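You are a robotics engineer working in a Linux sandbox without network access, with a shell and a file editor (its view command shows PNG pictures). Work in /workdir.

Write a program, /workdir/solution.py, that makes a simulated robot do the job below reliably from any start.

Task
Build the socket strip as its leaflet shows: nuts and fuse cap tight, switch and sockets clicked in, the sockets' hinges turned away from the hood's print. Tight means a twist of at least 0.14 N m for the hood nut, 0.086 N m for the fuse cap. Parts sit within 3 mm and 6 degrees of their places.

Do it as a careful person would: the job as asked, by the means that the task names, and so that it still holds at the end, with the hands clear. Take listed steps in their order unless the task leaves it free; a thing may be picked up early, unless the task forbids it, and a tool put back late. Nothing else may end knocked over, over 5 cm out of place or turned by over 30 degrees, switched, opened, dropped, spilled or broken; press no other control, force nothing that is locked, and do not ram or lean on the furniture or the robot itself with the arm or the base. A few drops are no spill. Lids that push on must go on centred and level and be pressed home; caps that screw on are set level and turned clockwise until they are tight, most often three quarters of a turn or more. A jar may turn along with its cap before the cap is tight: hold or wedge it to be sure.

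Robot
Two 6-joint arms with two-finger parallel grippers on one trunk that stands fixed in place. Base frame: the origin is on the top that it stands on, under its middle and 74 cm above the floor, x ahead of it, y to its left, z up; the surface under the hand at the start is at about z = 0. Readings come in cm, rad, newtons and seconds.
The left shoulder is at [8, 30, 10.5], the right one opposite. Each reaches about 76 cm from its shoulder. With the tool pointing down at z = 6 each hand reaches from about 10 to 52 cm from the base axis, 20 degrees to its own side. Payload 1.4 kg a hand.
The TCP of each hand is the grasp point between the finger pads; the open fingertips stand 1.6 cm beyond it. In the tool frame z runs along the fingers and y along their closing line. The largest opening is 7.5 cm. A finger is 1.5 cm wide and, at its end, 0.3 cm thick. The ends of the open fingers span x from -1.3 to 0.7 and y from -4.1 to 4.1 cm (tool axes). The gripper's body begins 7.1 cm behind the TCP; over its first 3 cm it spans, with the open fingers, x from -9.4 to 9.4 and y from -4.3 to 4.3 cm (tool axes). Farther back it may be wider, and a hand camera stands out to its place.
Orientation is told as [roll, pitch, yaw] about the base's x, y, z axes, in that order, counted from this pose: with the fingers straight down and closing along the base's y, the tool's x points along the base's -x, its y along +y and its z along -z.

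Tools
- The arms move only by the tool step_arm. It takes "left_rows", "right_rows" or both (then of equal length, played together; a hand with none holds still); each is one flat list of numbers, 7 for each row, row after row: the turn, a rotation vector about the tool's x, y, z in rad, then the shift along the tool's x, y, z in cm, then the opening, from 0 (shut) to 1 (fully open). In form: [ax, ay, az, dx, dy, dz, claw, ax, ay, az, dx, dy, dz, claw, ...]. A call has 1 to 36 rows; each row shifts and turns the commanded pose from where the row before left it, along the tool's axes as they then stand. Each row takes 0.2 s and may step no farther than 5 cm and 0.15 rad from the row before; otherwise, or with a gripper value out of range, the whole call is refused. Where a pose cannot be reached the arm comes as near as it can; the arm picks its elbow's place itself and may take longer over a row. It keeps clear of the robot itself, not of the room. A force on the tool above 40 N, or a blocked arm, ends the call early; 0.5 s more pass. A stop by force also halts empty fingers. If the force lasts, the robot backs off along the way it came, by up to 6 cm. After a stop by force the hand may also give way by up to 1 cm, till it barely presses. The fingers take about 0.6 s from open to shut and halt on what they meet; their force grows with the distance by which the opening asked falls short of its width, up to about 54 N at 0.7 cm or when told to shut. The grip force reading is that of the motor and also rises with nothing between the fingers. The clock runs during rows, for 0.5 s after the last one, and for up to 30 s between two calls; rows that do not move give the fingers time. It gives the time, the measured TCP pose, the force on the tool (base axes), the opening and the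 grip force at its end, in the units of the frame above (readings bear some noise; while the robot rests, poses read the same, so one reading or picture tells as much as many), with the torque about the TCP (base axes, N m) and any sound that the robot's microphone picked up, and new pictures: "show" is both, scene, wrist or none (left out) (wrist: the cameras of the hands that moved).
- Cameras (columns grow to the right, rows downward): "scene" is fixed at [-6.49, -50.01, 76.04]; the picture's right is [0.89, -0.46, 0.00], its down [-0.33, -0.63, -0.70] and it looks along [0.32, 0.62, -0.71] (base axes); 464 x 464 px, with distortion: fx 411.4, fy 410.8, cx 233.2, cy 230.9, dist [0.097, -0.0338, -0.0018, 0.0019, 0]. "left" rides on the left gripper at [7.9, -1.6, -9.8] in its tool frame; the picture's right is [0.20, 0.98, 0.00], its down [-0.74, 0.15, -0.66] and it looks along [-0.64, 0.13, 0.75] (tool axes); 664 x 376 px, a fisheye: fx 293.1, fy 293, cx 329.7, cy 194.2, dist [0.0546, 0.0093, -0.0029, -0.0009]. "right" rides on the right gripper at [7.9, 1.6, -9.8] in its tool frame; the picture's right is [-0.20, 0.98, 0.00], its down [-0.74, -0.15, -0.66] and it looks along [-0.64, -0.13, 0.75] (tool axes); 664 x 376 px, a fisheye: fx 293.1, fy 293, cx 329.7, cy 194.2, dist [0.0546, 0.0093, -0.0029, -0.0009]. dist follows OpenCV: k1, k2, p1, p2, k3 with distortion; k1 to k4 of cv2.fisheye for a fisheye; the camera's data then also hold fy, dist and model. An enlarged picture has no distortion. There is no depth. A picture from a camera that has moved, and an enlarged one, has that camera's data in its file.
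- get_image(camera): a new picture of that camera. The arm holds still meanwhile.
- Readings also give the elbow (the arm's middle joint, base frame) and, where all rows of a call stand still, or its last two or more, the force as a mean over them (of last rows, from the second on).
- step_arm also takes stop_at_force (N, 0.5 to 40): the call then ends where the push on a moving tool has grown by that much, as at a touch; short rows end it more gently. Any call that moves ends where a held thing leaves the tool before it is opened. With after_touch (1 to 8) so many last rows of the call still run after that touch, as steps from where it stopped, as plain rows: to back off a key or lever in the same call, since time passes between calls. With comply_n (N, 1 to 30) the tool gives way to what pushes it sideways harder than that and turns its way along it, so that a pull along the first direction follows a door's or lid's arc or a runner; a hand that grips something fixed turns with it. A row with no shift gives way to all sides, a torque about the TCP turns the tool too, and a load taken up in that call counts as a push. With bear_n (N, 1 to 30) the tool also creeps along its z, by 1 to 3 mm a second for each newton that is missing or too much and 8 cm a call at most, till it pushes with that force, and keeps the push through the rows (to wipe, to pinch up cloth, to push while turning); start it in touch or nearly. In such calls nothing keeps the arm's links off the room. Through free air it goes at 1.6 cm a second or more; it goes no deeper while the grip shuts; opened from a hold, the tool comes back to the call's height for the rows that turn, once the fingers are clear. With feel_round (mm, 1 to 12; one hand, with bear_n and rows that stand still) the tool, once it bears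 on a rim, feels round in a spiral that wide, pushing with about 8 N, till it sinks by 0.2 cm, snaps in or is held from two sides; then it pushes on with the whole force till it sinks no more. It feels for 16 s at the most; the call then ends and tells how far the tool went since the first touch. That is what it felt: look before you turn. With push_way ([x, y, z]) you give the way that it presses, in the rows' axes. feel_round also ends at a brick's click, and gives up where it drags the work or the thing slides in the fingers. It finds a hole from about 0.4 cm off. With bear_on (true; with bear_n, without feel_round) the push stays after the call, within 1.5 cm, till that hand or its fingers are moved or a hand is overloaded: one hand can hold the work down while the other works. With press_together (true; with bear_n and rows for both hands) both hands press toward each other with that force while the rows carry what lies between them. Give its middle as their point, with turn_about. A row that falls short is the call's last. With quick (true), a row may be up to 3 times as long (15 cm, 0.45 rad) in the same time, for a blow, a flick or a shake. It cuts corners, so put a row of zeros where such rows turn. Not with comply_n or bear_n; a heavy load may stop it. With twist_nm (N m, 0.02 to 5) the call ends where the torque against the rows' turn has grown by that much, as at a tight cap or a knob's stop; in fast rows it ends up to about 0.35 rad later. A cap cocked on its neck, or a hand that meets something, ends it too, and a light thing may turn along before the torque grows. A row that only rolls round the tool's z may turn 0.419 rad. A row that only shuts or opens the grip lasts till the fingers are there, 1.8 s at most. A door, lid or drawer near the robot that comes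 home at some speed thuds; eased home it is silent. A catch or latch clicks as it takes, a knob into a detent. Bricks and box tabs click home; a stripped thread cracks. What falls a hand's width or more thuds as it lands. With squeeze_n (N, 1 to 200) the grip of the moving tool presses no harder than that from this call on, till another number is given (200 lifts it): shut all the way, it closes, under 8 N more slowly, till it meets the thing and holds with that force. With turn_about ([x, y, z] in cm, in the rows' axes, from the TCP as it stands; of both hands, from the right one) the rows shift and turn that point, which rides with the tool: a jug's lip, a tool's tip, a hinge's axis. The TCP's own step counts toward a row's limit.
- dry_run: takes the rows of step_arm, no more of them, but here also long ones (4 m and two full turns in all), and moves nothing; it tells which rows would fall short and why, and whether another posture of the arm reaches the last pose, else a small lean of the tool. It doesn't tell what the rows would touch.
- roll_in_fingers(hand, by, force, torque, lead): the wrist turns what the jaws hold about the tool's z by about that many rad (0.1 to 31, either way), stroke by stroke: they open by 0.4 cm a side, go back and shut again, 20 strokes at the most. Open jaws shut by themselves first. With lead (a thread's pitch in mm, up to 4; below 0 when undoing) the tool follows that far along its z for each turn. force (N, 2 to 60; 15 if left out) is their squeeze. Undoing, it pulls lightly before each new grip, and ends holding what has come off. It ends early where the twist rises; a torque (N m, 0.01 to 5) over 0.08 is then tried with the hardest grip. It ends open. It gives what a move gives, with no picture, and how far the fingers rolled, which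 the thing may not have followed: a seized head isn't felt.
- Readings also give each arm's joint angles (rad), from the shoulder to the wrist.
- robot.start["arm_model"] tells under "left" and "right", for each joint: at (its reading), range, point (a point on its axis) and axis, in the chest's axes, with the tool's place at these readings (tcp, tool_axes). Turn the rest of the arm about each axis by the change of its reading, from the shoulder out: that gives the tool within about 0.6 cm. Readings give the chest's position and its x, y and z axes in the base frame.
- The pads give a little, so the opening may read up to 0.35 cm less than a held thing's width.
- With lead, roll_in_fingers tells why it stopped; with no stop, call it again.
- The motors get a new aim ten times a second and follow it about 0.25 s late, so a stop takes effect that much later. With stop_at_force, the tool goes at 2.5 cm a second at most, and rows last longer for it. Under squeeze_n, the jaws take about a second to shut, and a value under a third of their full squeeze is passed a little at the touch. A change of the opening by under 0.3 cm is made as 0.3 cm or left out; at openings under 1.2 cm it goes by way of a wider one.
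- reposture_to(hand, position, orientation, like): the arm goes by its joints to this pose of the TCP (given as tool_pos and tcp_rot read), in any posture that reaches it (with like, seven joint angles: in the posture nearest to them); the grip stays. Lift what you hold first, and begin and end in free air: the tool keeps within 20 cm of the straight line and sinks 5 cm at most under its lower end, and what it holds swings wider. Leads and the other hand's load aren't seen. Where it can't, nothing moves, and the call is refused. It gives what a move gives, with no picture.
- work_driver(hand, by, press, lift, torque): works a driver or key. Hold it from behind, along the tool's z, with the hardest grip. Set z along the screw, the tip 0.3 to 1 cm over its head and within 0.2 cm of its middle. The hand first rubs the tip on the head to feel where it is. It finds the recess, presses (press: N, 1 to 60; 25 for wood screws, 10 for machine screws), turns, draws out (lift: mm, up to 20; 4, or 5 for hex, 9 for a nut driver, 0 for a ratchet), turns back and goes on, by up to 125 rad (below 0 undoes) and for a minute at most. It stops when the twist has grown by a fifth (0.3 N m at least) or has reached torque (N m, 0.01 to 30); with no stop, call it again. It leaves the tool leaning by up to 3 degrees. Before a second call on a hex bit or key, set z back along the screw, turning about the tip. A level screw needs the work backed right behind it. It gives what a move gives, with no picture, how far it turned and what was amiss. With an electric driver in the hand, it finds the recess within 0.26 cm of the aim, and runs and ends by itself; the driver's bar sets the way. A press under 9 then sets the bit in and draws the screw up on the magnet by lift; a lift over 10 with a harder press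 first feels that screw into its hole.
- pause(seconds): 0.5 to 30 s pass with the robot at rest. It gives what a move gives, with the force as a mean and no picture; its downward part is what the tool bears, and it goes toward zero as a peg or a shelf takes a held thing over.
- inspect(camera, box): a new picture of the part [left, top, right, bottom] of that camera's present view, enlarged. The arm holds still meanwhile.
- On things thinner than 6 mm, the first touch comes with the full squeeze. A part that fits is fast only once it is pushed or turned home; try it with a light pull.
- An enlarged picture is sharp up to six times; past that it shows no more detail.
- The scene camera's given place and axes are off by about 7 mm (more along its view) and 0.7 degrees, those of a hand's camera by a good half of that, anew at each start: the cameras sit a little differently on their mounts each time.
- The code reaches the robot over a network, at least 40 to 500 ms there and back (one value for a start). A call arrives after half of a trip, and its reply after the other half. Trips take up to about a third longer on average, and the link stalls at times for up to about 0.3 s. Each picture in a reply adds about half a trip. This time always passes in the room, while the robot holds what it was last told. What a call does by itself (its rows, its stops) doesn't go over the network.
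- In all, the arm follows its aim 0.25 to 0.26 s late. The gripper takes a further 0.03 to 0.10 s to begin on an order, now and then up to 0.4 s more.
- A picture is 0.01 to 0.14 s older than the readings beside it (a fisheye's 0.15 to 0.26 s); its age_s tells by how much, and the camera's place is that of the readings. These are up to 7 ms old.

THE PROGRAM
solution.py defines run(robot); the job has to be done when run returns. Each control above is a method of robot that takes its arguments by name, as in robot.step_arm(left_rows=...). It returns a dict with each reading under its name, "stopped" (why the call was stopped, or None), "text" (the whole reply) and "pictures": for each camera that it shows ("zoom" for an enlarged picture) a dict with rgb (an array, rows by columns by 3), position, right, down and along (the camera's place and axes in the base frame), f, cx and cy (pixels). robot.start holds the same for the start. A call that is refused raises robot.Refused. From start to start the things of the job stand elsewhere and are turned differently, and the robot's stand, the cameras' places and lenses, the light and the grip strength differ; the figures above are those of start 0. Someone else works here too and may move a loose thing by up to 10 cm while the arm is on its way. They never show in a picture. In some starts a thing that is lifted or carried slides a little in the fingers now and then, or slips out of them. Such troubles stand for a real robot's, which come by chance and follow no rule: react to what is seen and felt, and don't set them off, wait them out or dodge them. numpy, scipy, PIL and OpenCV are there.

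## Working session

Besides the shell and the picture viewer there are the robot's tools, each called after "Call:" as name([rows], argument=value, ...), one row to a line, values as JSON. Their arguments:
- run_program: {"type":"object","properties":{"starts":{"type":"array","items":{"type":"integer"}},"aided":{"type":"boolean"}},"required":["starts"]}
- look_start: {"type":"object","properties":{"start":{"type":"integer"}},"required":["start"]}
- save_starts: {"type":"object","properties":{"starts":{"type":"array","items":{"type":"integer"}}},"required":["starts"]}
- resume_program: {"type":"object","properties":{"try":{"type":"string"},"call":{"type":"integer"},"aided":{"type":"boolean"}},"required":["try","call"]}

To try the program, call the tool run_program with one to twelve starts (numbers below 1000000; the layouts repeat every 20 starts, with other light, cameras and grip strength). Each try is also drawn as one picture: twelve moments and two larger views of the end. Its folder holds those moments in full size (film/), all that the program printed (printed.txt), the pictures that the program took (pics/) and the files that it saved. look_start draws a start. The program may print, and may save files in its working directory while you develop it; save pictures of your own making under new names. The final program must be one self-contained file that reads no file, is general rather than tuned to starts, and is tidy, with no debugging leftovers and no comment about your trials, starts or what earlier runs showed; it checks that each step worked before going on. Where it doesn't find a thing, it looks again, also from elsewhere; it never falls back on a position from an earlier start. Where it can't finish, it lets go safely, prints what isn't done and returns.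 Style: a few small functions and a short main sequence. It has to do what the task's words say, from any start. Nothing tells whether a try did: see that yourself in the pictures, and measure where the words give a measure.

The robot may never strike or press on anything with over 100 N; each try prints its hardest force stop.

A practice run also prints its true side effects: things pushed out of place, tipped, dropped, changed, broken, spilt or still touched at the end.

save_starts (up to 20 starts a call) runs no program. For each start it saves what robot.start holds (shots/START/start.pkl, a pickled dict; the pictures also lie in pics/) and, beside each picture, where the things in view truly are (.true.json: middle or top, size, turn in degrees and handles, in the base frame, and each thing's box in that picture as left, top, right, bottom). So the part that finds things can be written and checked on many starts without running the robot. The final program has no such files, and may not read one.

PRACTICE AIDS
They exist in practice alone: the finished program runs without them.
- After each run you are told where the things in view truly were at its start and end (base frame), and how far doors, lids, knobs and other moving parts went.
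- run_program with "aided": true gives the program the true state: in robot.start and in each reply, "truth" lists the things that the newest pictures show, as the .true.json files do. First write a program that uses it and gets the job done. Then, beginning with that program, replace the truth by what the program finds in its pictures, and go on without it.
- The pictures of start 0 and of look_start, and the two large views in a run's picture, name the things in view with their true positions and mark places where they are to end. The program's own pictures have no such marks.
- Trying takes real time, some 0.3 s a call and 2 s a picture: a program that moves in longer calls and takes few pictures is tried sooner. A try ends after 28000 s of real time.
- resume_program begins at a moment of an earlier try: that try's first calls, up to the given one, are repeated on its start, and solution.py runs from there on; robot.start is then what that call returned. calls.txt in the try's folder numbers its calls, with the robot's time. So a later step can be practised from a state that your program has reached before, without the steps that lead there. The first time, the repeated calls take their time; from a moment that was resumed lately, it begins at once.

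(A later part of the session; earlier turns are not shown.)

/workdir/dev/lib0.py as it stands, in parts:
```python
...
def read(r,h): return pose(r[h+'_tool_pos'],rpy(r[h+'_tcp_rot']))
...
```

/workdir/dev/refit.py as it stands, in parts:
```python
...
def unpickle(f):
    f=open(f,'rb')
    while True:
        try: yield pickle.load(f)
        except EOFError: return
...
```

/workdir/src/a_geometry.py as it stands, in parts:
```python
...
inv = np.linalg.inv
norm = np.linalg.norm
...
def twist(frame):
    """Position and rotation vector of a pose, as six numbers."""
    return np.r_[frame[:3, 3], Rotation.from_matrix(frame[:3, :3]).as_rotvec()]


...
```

View /tmp/a.png

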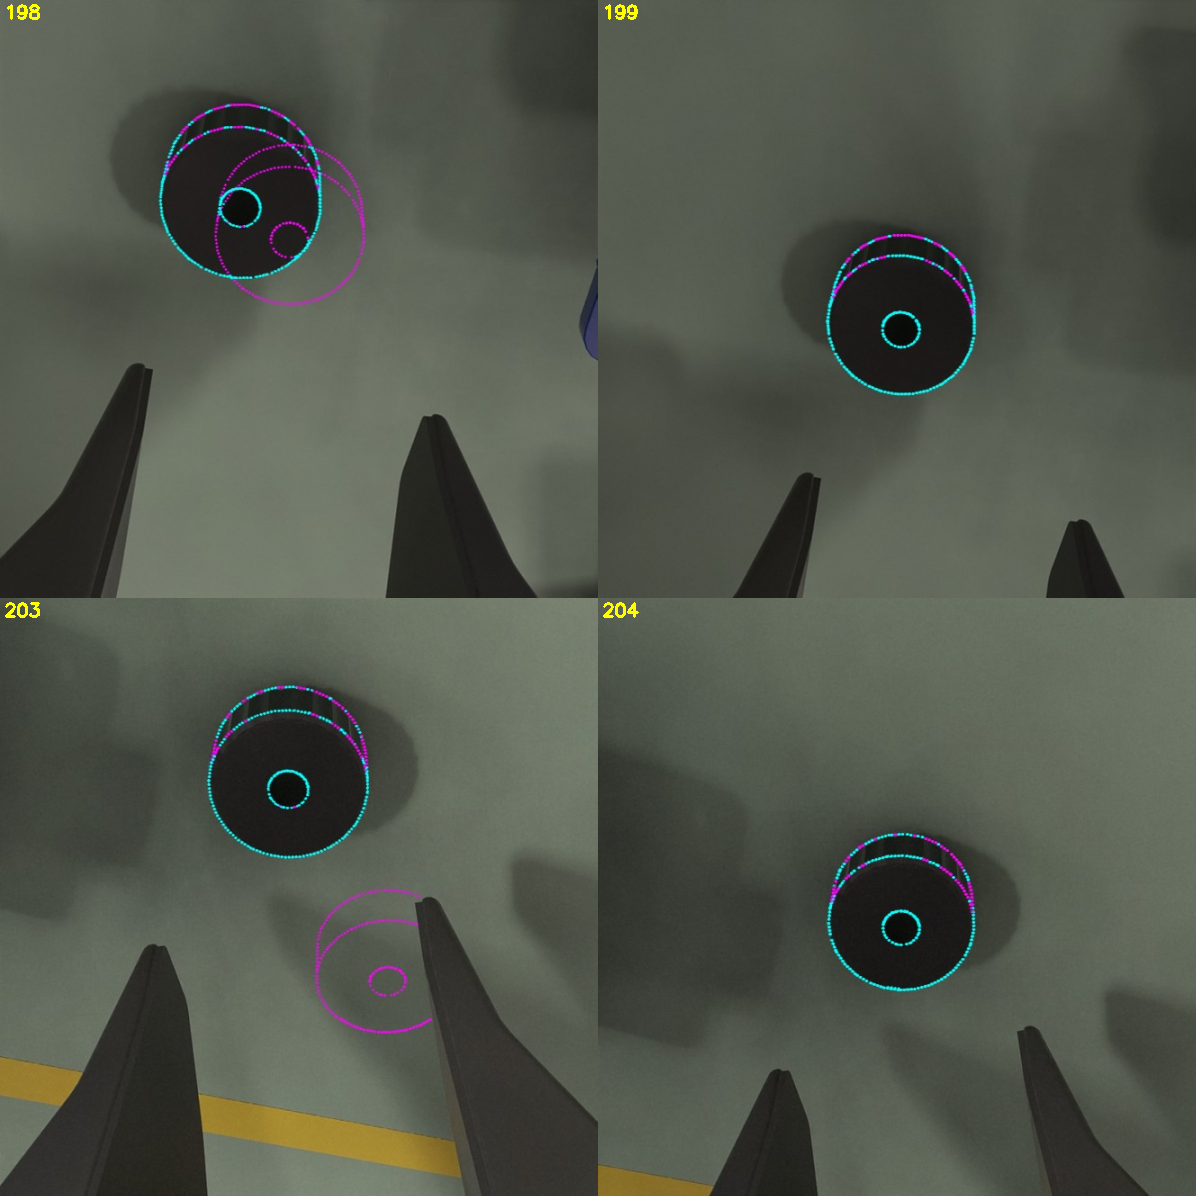

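View /workdir/runs/044_start248/film.png

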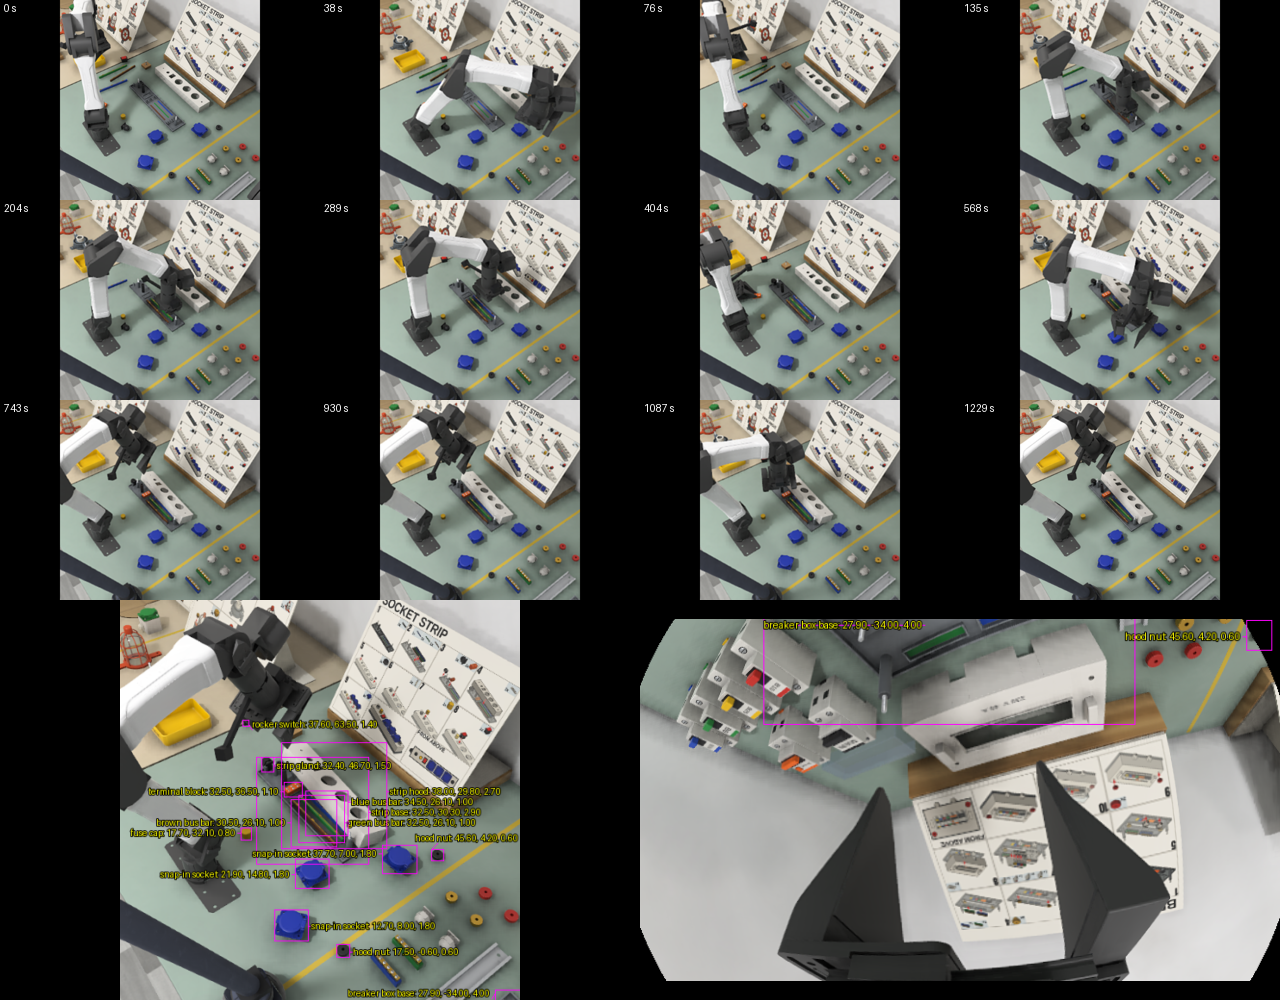

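```bash
cd /workdir && export OMP_NUM_THREADS=1; grep -h "ELSEWHERE\|FAILURE\|  ! " runs/044_start2{40,41,44,45,47,49,51,52,53,59}/res.txt --with-filename | sed 's/runs.044_start//; s/.res.txt//' | cut -c1-190; cat > dev/slides.py <<'EOF'
# in-hand changes between consecutive looks
exec(open('/workdir/dev/refit.py').read())
for run in sys.argv[1:]:
    last=None; out=[]
    for r in unpickle(f'/workdir/runs/{run}/fits.pkl'):
        if 'measure_load' in r['why'] and r['q']>.35:
            G=inv(r['tool'])@r['frame']
            if last and last[0]==r['load'] and r['n']-last[2]<4 and 'look_at' in last[3]:
                d=twist(G@inv(last[1])); dp=(G-last[1])[:3,3]
                if norm(dp[:2])>.2 or norm(d[3:5])>.06: out.append('%d %s (%+.0f %+.0f %+.0f|%+.0f %+.0f)'%(r['n'],r['name'],*dp*100,*np.degrees(d[3:5])))
            last=(r['load'],G,r['n'],r['why'])
    print(run,out)
EOF
python3 dev/slides.py $(cd runs; ls -d 040_* 044_* 038_*) | cut -c1-250
```

```text
240:[307 737s]    ! stopped in row 28 (left hand): the torque grew by the amount asked; the commanded pose is now the measured one
240:[316 750s]    ! stopped in row 4 (left hand): the torque grew by the amount asked; the commanded pose is now the measured one
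240:[401 1005s]    ! stopped in row 27 (right hand): the torque grew by the amount asked; the commanded pose is now the measured one
240:[410 1021s]    ! stopped in row 8 (right hand): the torque grew by the amount asked; the commanded pose is now the measured one
240:[491 1219s]    ! stopped in row 5 (left hand): the torque grew by the amount asked; the commanded pose is now the measured one
240:[500 1232s]    ! stopped in row 7 (left hand): the torque grew by the amount asked; the commanded pose is now the measured one
240:[621 1526s] FAILURE the strip is not where it was
241:[284 674s]    ! stopped in row 26 (left hand): the torque grew by the amount asked; the commanded pose is now the measured one
241:[293 688s]    ! stopped in row 4 (left hand): the torque grew by the amount asked; the commanded pose is now the measured one
241:[378 945s]    ! stopped in row 26 (left hand): the torque grew by the amount asked; the commanded pose is now the measured one
241:[387 959s]    ! stopped in row 4 (left hand): the torque grew by the amount asked; the commanded pose is now the measured one
241:[502 1256s]    ! stopped in row 27 (left hand): the torque grew by the amount asked; the commanded pose is now the measured one
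241:[511 1271s]    ! stopped in row 4 (left hand): the torque grew by the amount asked; the commanded pose is now the measured one
244:[156 335s] FAILURE the left hand does not get to its grip
244:[309 745s]    ! stopped in row 26 (left hand): the torque grew by the amount asked; the commanded pose is now the measured one
244:[318 758s]    ! stopped in row 4 (left hand): the torque grew by the amount asked; the commanded pose is now the measured one
244:[418 1036s]    ! stopped in row 26 (left hand): the torque grew by the amount asked; the commanded pose is now the measured one
244:[427 1049s]    ! stopped in row 4 (left hand): the torque grew by the amount asked; the commanded pose is now the measured one
244:[518 1266s]    ! stopped in row 28 (left hand): the torque grew by the amount asked; the commanded pose is now the measured one
244:[527 1280s]    ! stopped in row 4 (left hand): the torque grew by the amount asked; the commanded pose is now the measured one
245:[265 610s]    ! stopped in row 28 (left hand): the torque grew by the amount asked; the commanded pose is now the measured one
245:[274 624s]    ! stopped in row 4 (left hand): the torque grew by the amount asked; the commanded pose is now the measured one
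245:[356 866s]    ! stopped in row 25 (right hand): the torque grew by the amount asked; the commanded pose is now the measured one
245:[365 879s]    ! stopped in row 4 (right hand): the torque grew by the amount asked; the commanded pose is now the measured one
245:[444 1068s]    ! stopped in row 28 (left hand): the torque grew by the amount asked; the commanded pose is now the measured one
245:[453 1082s]    ! stopped in row 4 (left hand): the torque grew by the amount asked; the commanded pose is now the measured one
245:[467 1110s]    ! stopped in row 17 (right hand): the held thing left the tool; the commanded pose is now the measured one
245:[469 1111s] FAILURE the arm was stopped on its way
245:[482 1138s]    ELSEWHERE switch (22.9 -8.1 0.0|-29) -> (21.9 -10.7 0.0|-27)
245:[607 1427s] FAILURE the strip is not where it was
247:[282 697s]    ! stopped in row 27 (left hand): the torque grew by the amount asked; the commanded pose is now the measured one
247:[291 712s]    ! stopped in row 4 (left hand): the torque grew by the amount asked; the commanded pose is now the measured one
247:[378 983s]    ! stopped in row 26 (right hand): the torque grew by the amount asked; the commanded pose is now the measured one
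247:[387 999s]    ! stopped in row 6 (right hand): the torque grew by the amount asked; the commanded pose is now the measured one
247:[482 1249s]    ! stopped in row 4 (left hand): the torque grew by the amount asked; the commanded pose is now the measured one
247:[491 1262s]    ! stopped in row 4 (left hand): the torque grew by the amount asked; the commanded pose is now the measured one
247:[531 1355s] FAILURE the right fingers missed their grip
247:[543 1388s]    ELSEWHERE socket (53.3 -18.0 0.0|68) -> (54.5 -17.1 0.0|95)
247:[638 1634s] FAILURE the left fingers missed their grip
249:[307 742s]    ! stopped in row 28 (left hand): the torque grew by the amount asked; the commanded pose is now the measured one
249:[316 756s]    ! stopped in row 4 (left hand): the torque grew by the amount asked; the commanded pose is now the measured one
249:[325 772s]    ELSEWHERE nut (11.9 21.3 0.0|-3) -> (11.5 23.1 0.0|3)
249:[414 1031s]    ! stopped in row 29 (left hand): the torque grew by the amount asked; the commanded pose is now the measured one
249:[423 1045s]    ! stopped in row 4 (left hand): the torque grew by the amount asked; the commanded pose is now the measured one
249:[509 1263s]    ! stopped in row 29 (left hand): the torque grew by the amount asked; the commanded pose is now the measured one
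249:[518 1278s]    ! stopped in row 4 (left hand): the torque grew by the amount asked; the commanded pose is now the measured one
249:[591 1438s]    ELSEWHERE socket (21.9 6.2 0.0|125) -> (21.9 6.0 0.0|-55)
249:[645 1581s] FAILURE the strip is not where it was
251:[341 787s]    ! stopped in row 16 (left hand): the torque grew by the amount asked; the commanded pose is now the measured one
251:[350 798s]    ! stopped in row 4 (left hand): the torque grew by the amount asked; the commanded pose is now the measured one
251:[436 1050s]    ! stopped in row 25 (right hand): the torque grew by the amount asked; the commanded pose is now the measured one
251:[445 1064s]    ! stopped in row 5 (right hand): the torque grew by the amount asked; the commanded pose is now the measured one
251:[535 1285s]    ! stopped in row 29 (left hand): the torque grew by the amount asked; the commanded pose is now the measured one
251:[544 1299s]    ! stopped in row 4 (left hand): the torque grew by the amount asked; the commanded pose is now the measured one
251:[553 1312s]    ELSEWHERE switch (50.3 9.4 0.0|-58) -> (50.8 9.0 0.0|123)
251:[642 1521s] FAILURE the strip is not where it was
251:[668 1595s]    ELSEWHERE socket (16.9 -15.8 0.0|62) -> (17.1 -15.8 0.0|-119)
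251:[678 1616s] FAILURE the strip is not where it was
252:[294 682s]    ! stopped in row 25 (left hand): the torque grew by the amount asked; the commanded pose is now the measured one
252:[303 696s]    ! stopped in row 5 (left hand): the torque grew by the amount asked; the commanded pose is now the measured one
252:[315 715s]    ELSEWHERE nut (53.6 28.0 0.0|-1) -> (46.7 31.3 0.0|-3)
252:[393 952s]    ! stopped in row 16 (left hand): the torque grew by the amount asked; the commanded pose is now the measured one
252:[402 963s]    ! stopped in row 4 (left hand): the torque grew by the amount asked; the commanded pose is now the measured one
252:[490 1190s]    ! stopped in row 26 (left hand): the torque grew by the amount asked; the commanded pose is now the measured one
252:[499 1206s]    ! stopped in row 9 (left hand): the torque grew by the amount asked; the commanded pose is now the measured one
253:[215 514s]    ELSEWHERE nut (15.7 30.0 0.0|-1) -> (13.9 31.7 0.0|3)
253:[228 545s]    ! left hand out of reach, approached as far as the arm can: row 4 (row 4: the arm would meet the robot's body; short by 0.3 cm and 0.122 rad)
253:[230 546s] FAILURE the arm was stopped on its way
253:[304 582s]    ! left hand out of reach, approached as far as the arm can: row 2 (row 2: the arm would meet the robot's body; short by 0.3 cm and 0.0 rad)
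253:[382 851s]    ! stopped in row 25 (left hand): the torque grew by the amount asked; the commanded pose is now the measured one
253:[391 868s]    ! stopped in row 4 (left hand): the torque grew by the amount asked; the commanded pose is now the measured one
253:[483 1155s]    ! stopped in row 17 (left hand): the torque grew by the amount asked; the commanded pose is now the measured one
253:[492 1170s]    ! stopped in row 4 (left hand): the torque grew by the amount asked; the commanded pose is now the measured one
253:[577 1413s]    ! stopped in row 27 (left hand): the torque grew by the amount asked; the commanded pose is now the measured one
253:[586 1430s]    ! stopped in row 4 (left hand): the torque grew by the amount asked; the commanded pose is now the measured one
253:[661 1609s] FAILURE the strip is not where it was
253:[703 1736s] FAILURE the strip is not where it was
259:[416 902s]    ! stopped in row 17 (left hand): the torque grew by the amount asked; the commanded pose is now the measured one
259:[425 915s]    ! stopped in row 5 (left hand): the torque grew by the amount asked; the commanded pose is now the measured one
259:[526 1218s]    ! stopped in row 31 (right hand): the torque grew by the amount asked; the commanded pose is now the measured one
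259:[535 1234s]    ! stopped in row 4 (right hand): the torque grew by the amount asked; the commanded pose is now the measured one
259:[609 1424s]    ! stopped in row 28 (left hand): the torque grew by the amount asked; the commanded pose is now the measured one
259:[618 1439s]    ! stopped in row 4 (left hand): the torque grew by the amount asked; the commanded pose is now the measured one
259:[654 1519s]    ! stopped in row 1 (right hand): the held thing left the tool; the commanded pose is now the measured one
259:[657 1522s] FAILURE the right fingers missed their grip
259:[671 1556s] FAILURE the right hand does not get to its grip
259:[740 1726s] FAILURE the strip is not where it was
259:[772 1815s] FAILURE the strip is not where it was
038_start200 []
038_start201 []
038_start204 ['181 block (+2 -5 +1|+0 -5)']
038_start205 []
038_start207 []
038_start208 []
038_start212 []
038_start219 []
040_start202 []
040_start203 []
040_start206 []
040_start209 []
040_start210 []
040_start211 []
040_start213 []
040_start214 []
040_start215 []
040_start216 []
040_start217 []
040_start218 []
044_start240 []
044_start241 []
044_start244 []
044_start245 []
044_start247 []
044_start248 []
044_start249 []
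044_start251 []
044_start252 ['151 gland (-6 +1 +10|-0 -4)']
044_start253 []
044_start255 []
044_start259 []
```

```bash
cd /workdir; wc -l src/*.py
```

```text
   48 src/a_geometry.py
   99 src/b_solids.py
  138 src/c_shapes.py
  190 src/d_vision.py
  230 src/e_arm.py
  115 src/f_parts.py
   78 src/g_top.py
  117 src/h_scene.py
  124 src/i_motion.py
  187 src/j_plan.py
  119 src/k_search.py
  116 src/l_work.py
  189 src/m_fit.py
  183 src/n_fasten.py
   55 src/o_main.py
 1988 total
```

```bash
cd /workdir; cat src/k_search.py src/l_work.py
```

```text
# ---------------------------------------------------------------- finding things

# The order in which parts are looked for: those that could be taken for others come first.
SEARCH_ORDER = ["hood", "socket", "switch", "block", "cap", "holder", "bar", "gland", "nut"]
WORK_AREA = (-26, 2.5, 0), np.array([26, 34.5])  # its middle, from the leaflet's foot, and half its size
EYE_HEIGHT = 26


def viewpoints(scene, points, earlier):
    """Arms and tool poses for looking at points on the table: the best first, and not as pictures were taken before."""
    middle, options = np.mean(points, axis=0) * [1, 1, 0], []
    arms = [arm for arm in scene.arms if arm.load] or scene.arms
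    for arm, yaw, tilt, side in itertools.product(arms, range(0, 360, 20), (-15, 0, 15, 30, 45), (-0.45, 0, 0.45)):
        tool = pointing((0, 0, 0), yaw, tilt)
        ray = (tool @ arm.mount)[:3, :3] @ (side, -0.45, 1)
        tool = shift(*middle + EYE_HEIGHT * ray / ray[2] - (tool @ arm.mount)[:3, 3]) @ tool
        tool = shift(z=max(CRUISE + 1 - lowest(arm, tool), 0)) @ tool
        if arm.room(tool) > ROOM and norm((tool[:3, 3] - arm.chain.foot)[:2]) > 21:
            across, down, depth = apply(inv(tool @ arm.mount), points).T
            angles, hidden = arm.solve(tool), arm.load is not None and arm.load.kind == "hood" and not side
            cost = 25 * (1 - (ray[2] / norm(ray)) ** 4) + 12 * np.hypot(across / depth, 1.8 * (down / depth + 0.45)).max()
            cost += sum(15 * max(1 - norm(angles - picture.read), 0) for picture in earlier if picture.arm is arm)
            cost += 2 * norm(angles - arm.read) + 50 * (hidden or load_gap(arm, angles) < 9)
            options.append((cost, arm, tool))
    return [option[1:] for option in sorted(options, key=lambda option: option[0])]


def view(scene, points, earlier=()):
    """A list with a wide picture of points on the table; it is empty if no hand can get there."""
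    for arm, tool in viewpoints(scene, points, earlier)[:12]:
        if clearance(scene, arm.load, tool, WIDEST) == 1 and can_reach(arm, tool, WIDEST):
            if not arm.load:
                arm.opening = WIDEST
            with contextlib.suppress(Failure):
                travel(arm, tool)
            return [arm.picture(apply(arm.tool @ arm.mount, (0, 0, 10)), 1000)]
    return []


def search(scene, part, hints=()):
    """Look for a part where it was or seems to be, then all over the work area; returns the pictures that this took."""
    part = scene.holder if part is scene.fuse else part
    near = [] if part.frame is None else [part.ends(part.frame)] * 3
    pictures, least = [], GOOD if part is scene.strip else SURE
    for points in near + [[spot] for spot in [*hints, *scene.spots * 2]]:
        for _ in range(3):
            latest = view(scene, points, pictures)
            pictures += latest
            fit = latest and scene.spot(latest, part, np.mean(points, axis=0), 18, closely=not part.is_long)
            if not fit or fit.quality < least - 0.12:
                break
            if fit.quality > least and clarity(latest[0], part, fit.frame) > 0.1:
                scene.place(part, fit.frame, pictures[-2:])
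                return pictures
            points = part.ends(fit.frame)
    raise Failure(f"the {part.name} is not to be seen")


def find_workplace(scene, pictures):
    """The workplace reaches from the yellow line on the base's right to the wooden foot of the leaflet behind it."""
    x, y = scene.strip.frame[:2, 3]
    ahead, right = level_grid((x + 10, y - 14), (x + 36, y + 14), 0), level_grid((x - 15, y - 44), (x + 15, y - 18), 0)
    wood, yellow = likeness(pictures, ahead, WOOD).mean(0), likeness(pictures, right, YELLOW).mean(1)
    rise = wood[GRID:] - wood[:-GRID]
    if min(rise.max(), yellow.max()) < 0.08:
        raise Failure("the bounds of the workplace are not to be seen")
    scene.set_workplace(shift(ahead[0, rise.argmax(), 0] + 0.2, right[yellow.argmax(), 0, 1] + 31.1))


def find_part(scene, pictures, part):
    """Find a part in pictures of the work area. Black ones, which look like shadows, always get a closer look."""
    middle, reach = apply(scene.workplace, WORK_AREA[0]), WORK_AREA[1]
    fit = scene.spot(pictures, part, middle, reach)
    if fit.quality > SURE and SIGNS[part.name][0] != BLACK:
        return scene.place(part, fit.frame, pictures)
    frames = [fit.frame] if fit.quality > FAIR else []
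    frames += [tries[0] for _, tries in likely_places(pictures, part, middle[:2], reach, scene.obstacles(but=part))[:4]]
    search(scene, part, [apply(frame, part.centre) for frame in frames])


def survey(scene):
    """Find the base, look over the work area round it and note where the parts are."""
    scene.arms[0].reset_aims()
    for arm in scene.arms:
        park(arm)
        if not any(find_fingers(arm.picture(arm.tool[:3, 3], radius)) for radius in (5.6, 7, 4.8)):
            raise Failure(f"the {arm.hand} camera does not show its fingers")
    scene.spots = [(32, y, 0) for y in (20, 5, 35, -10, 50, -25)]
    pictures = search(scene, scene.strip)
    rows = [[(x, y, 0) for x in (-18, -2, 14)][::way] for y, way in ((28, 1), (10, -1), (-8, 1), (-26, -1))]
    scene.spots = list(scene.strip.frame[:3, 3] + np.vstack(rows))
    for spot in scene.spots[::-1]:
        pictures += view(scene, [spot])
    scene.place(scene.strip, scene.strip.frame, pictures)
    find_workplace(scene, pictures)
    for part in (part for kind in SEARCH_ORDER for part in scene.parts if part.kind == kind):
        find_part(scene, pictures, part)
    for picture in pictures:
        picture.update()
    find_workplace(scene, pictures)


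def confirm(scene, arm, part, least):
    """Look closely at a part under the hand and correct its place; returns whether it was seen there."""
    in_holder = part is scene.fuse and part.frame[2, 3] < 1
    part = scene.holder if in_holder else part
    picture = arm.picture(part.middle, max(part.radius + 1.5, 4.5))
    scene.calibration.forget(part, 0.4, 4)
    fit = scene.match(picture, part.body, scene.calibration.expect(picture, part)[1])
    if part.frame[2, 3] < 0.2 and part.radius < 4:
        rival = scene.spot([picture], part, part.middle, 2.5)
        if rival.quality > max(fit.quality + 0.015, least) and not part.is_near(rival.frame, 0.5, 10):
            fit, part.frame = rival, flat(rival.frame)
    if fit.quality > least:
        scene.measure(picture, part, FAIR)
        scene.make_room(part)
    if in_holder:
        scene.fuse.frame = part.frame @ shift(z=0.4)
    return fit.quality > least
# ---------------------------------------------------------------- picking and placing

SQUEEZE = {"fuse": 15, "hood": 30}
HARDEST = 200


def in_fingers(arm, along, turn):
    """The covariance of the load's pose: it can slide along the pads and turn about the closing line."""
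    back = np.kron(np.eye(2), arm.grip[:3, :3].T)
    return back @ leeway([along, 0.07, 0.6 * along], [0.2 + 0.25 * turn, turn, 0.5 + 0.25 * turn]) @ back.T


def measure_load(scene, picture, along, turn):
    """Fit the part in the hand; a good fit corrects the grip."""
    arm = picture.arm
    fit = scene.match(picture, Body(arm.load.shape, picture.tool @ arm.grip), in_fingers(arm, along, turn))
    if fit.quality > GOOD:
        arm.grip = inv(picture.tool) @ fit.frame
    return fit.quality > GOOD


def look_at_load(scene, arm):
    """Find how the load lies in the fingers, even if it has slid."""
    part = arm.load
    picture = arm.picture(apply(arm.tool @ arm.grip, (part.low + part.high) / 2), max(part.radius + 1.5, 4))
    return measure_load(scene, picture, 0.2, 1) or measure_load(scene, picture, 0.6, 10)


def grasp(arm, tool, width, squeeze):
    """Bring the open fingers round something that is so wide, and close them."""
    move(arm, shift(z=0.25) @ tool)
    settle(arm, tool, 0.12, 2)
    if norm((arm.tool - tool)[:3, 3] * [1, 1, 0.7]) > 0.5:
        arm.snags.append(arm.read)
        raise Failure(f"the {arm.hand} hand does not get to its grip")
    set_fingers(arm, 0, squeeze_n=squeeze)
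    if abs(arm.width + 0.05 - width) > 0.4:
        set_fingers(arm, min(max(width, arm.width) + 1, WIDEST))
        raise Failure(f"the {arm.hand} fingers missed their grip")


def reach_for(scene, part, grip, least):
    """Bring the open hand over a part; returns whether that is seen where it was thought to be."""
    before, tool = part.frame, tool_for(grip.hold, grip.tilt, grip.lean)
    grip.arm.opening = grip.gape
    travel(grip.arm, raised(grip.arm, part.frame @ tool, part.frame[2, 3] + part.high[2] + 1))
    for _ in range(3):
        expected = inv(grip.arm.tool) @ part.frame
        if not confirm(scene, grip.arm, part, least):
            search(scene, part)
            return False
        if norm((inv(grip.arm.tool) @ part.frame - expected)[:3, 3]) < 0.5:
            break
    return part.is_near(before, 1.5, 12)


def pick(scene, part, grip):
    arm = grip.arm
    grasp(arm, part.frame @ tool_for(grip.hold, grip.tilt, grip.lean), grip.hold.width, SQUEEZE.get(part.kind, 45))
    # The pads centre the part; the rest is as the hand has met it.
    ideal, met = inv(holding(part, grip)), inv(arm.tool) @ part.frame
    along, _, down = apply(met, grip.hold.tips) - apply(ideal, grip.hold.tips)
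    arm.load, arm.grip = part, shift(along, 0, down) @ ideal
    if part.frame[2, 3] > 0.2:
        ease_up(arm, 2)
    travel(arm, raised(arm, arm.tool))
    if not look_at_load(scene, arm):
        raise Failure(f"the {part.name} is not to be seen in the fingers")


def release(arm):
    """Open the fingers a little round the load."""
    part = arm.load
    part.frame, arm.load = arm.tool @ arm.grip, None
    arm.play([arm.read])
    set_fingers(arm, WIDEST if part.kind == "hood" else max(arm.width + 0.8, 1.3))


def let_go(arm):
    """Release the load and draw the fingers off it."""
    part = arm.load
    release(arm)
    ease_up(arm, apply(part.frame, part.shape.points)[:, 2].max() - lowest(arm, arm.tool) + 0.8)


def put_down(scene, arm, place):
    part = arm.load
    travel(arm, shift(z=1) @ place @ inv(arm.grip))
    arm.play(shaking(straight(arm, arm.tool, shift(z=-0.15) @ place @ inv(arm.grip), 0.2), 1.2, 0.6))
    let_go(arm)
    part.frame = flat(part.frame)


def set_aside(scene, arm):
    put_down(scene, arm, max(free_places(scene, arm.load), key=lambda place: freedom(arm, place @ inv(arm.grip))))


def fetch(scene, part):
    """Take the part in a grip that can seat it, by way of a free place if need be; returns the arm."""
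    least = SURE
    for _ in range(7):
        for arm in scene.arms:
            if arm.load is part:
                return arm
        if part.frame is None:
            search(scene, part)
        grip, direct = choose_grip(scene, part)
        if direct:
            part.seat = inv(scene.strip.frame) @ shift(z=-FITS[part.kind].entry) @ grip.goal
        if not reach_for(scene, part, grip, least if part.frame[2, 3] < 0.2 or part is scene.fuse else FAIR):
            least = GOOD
            continue
        pick(scene, part, grip)
        if not direct:
            put_down(scene, grip.arm, grip.goal)
    raise Failure(f"the {part.name} cannot be brought to hand")
```

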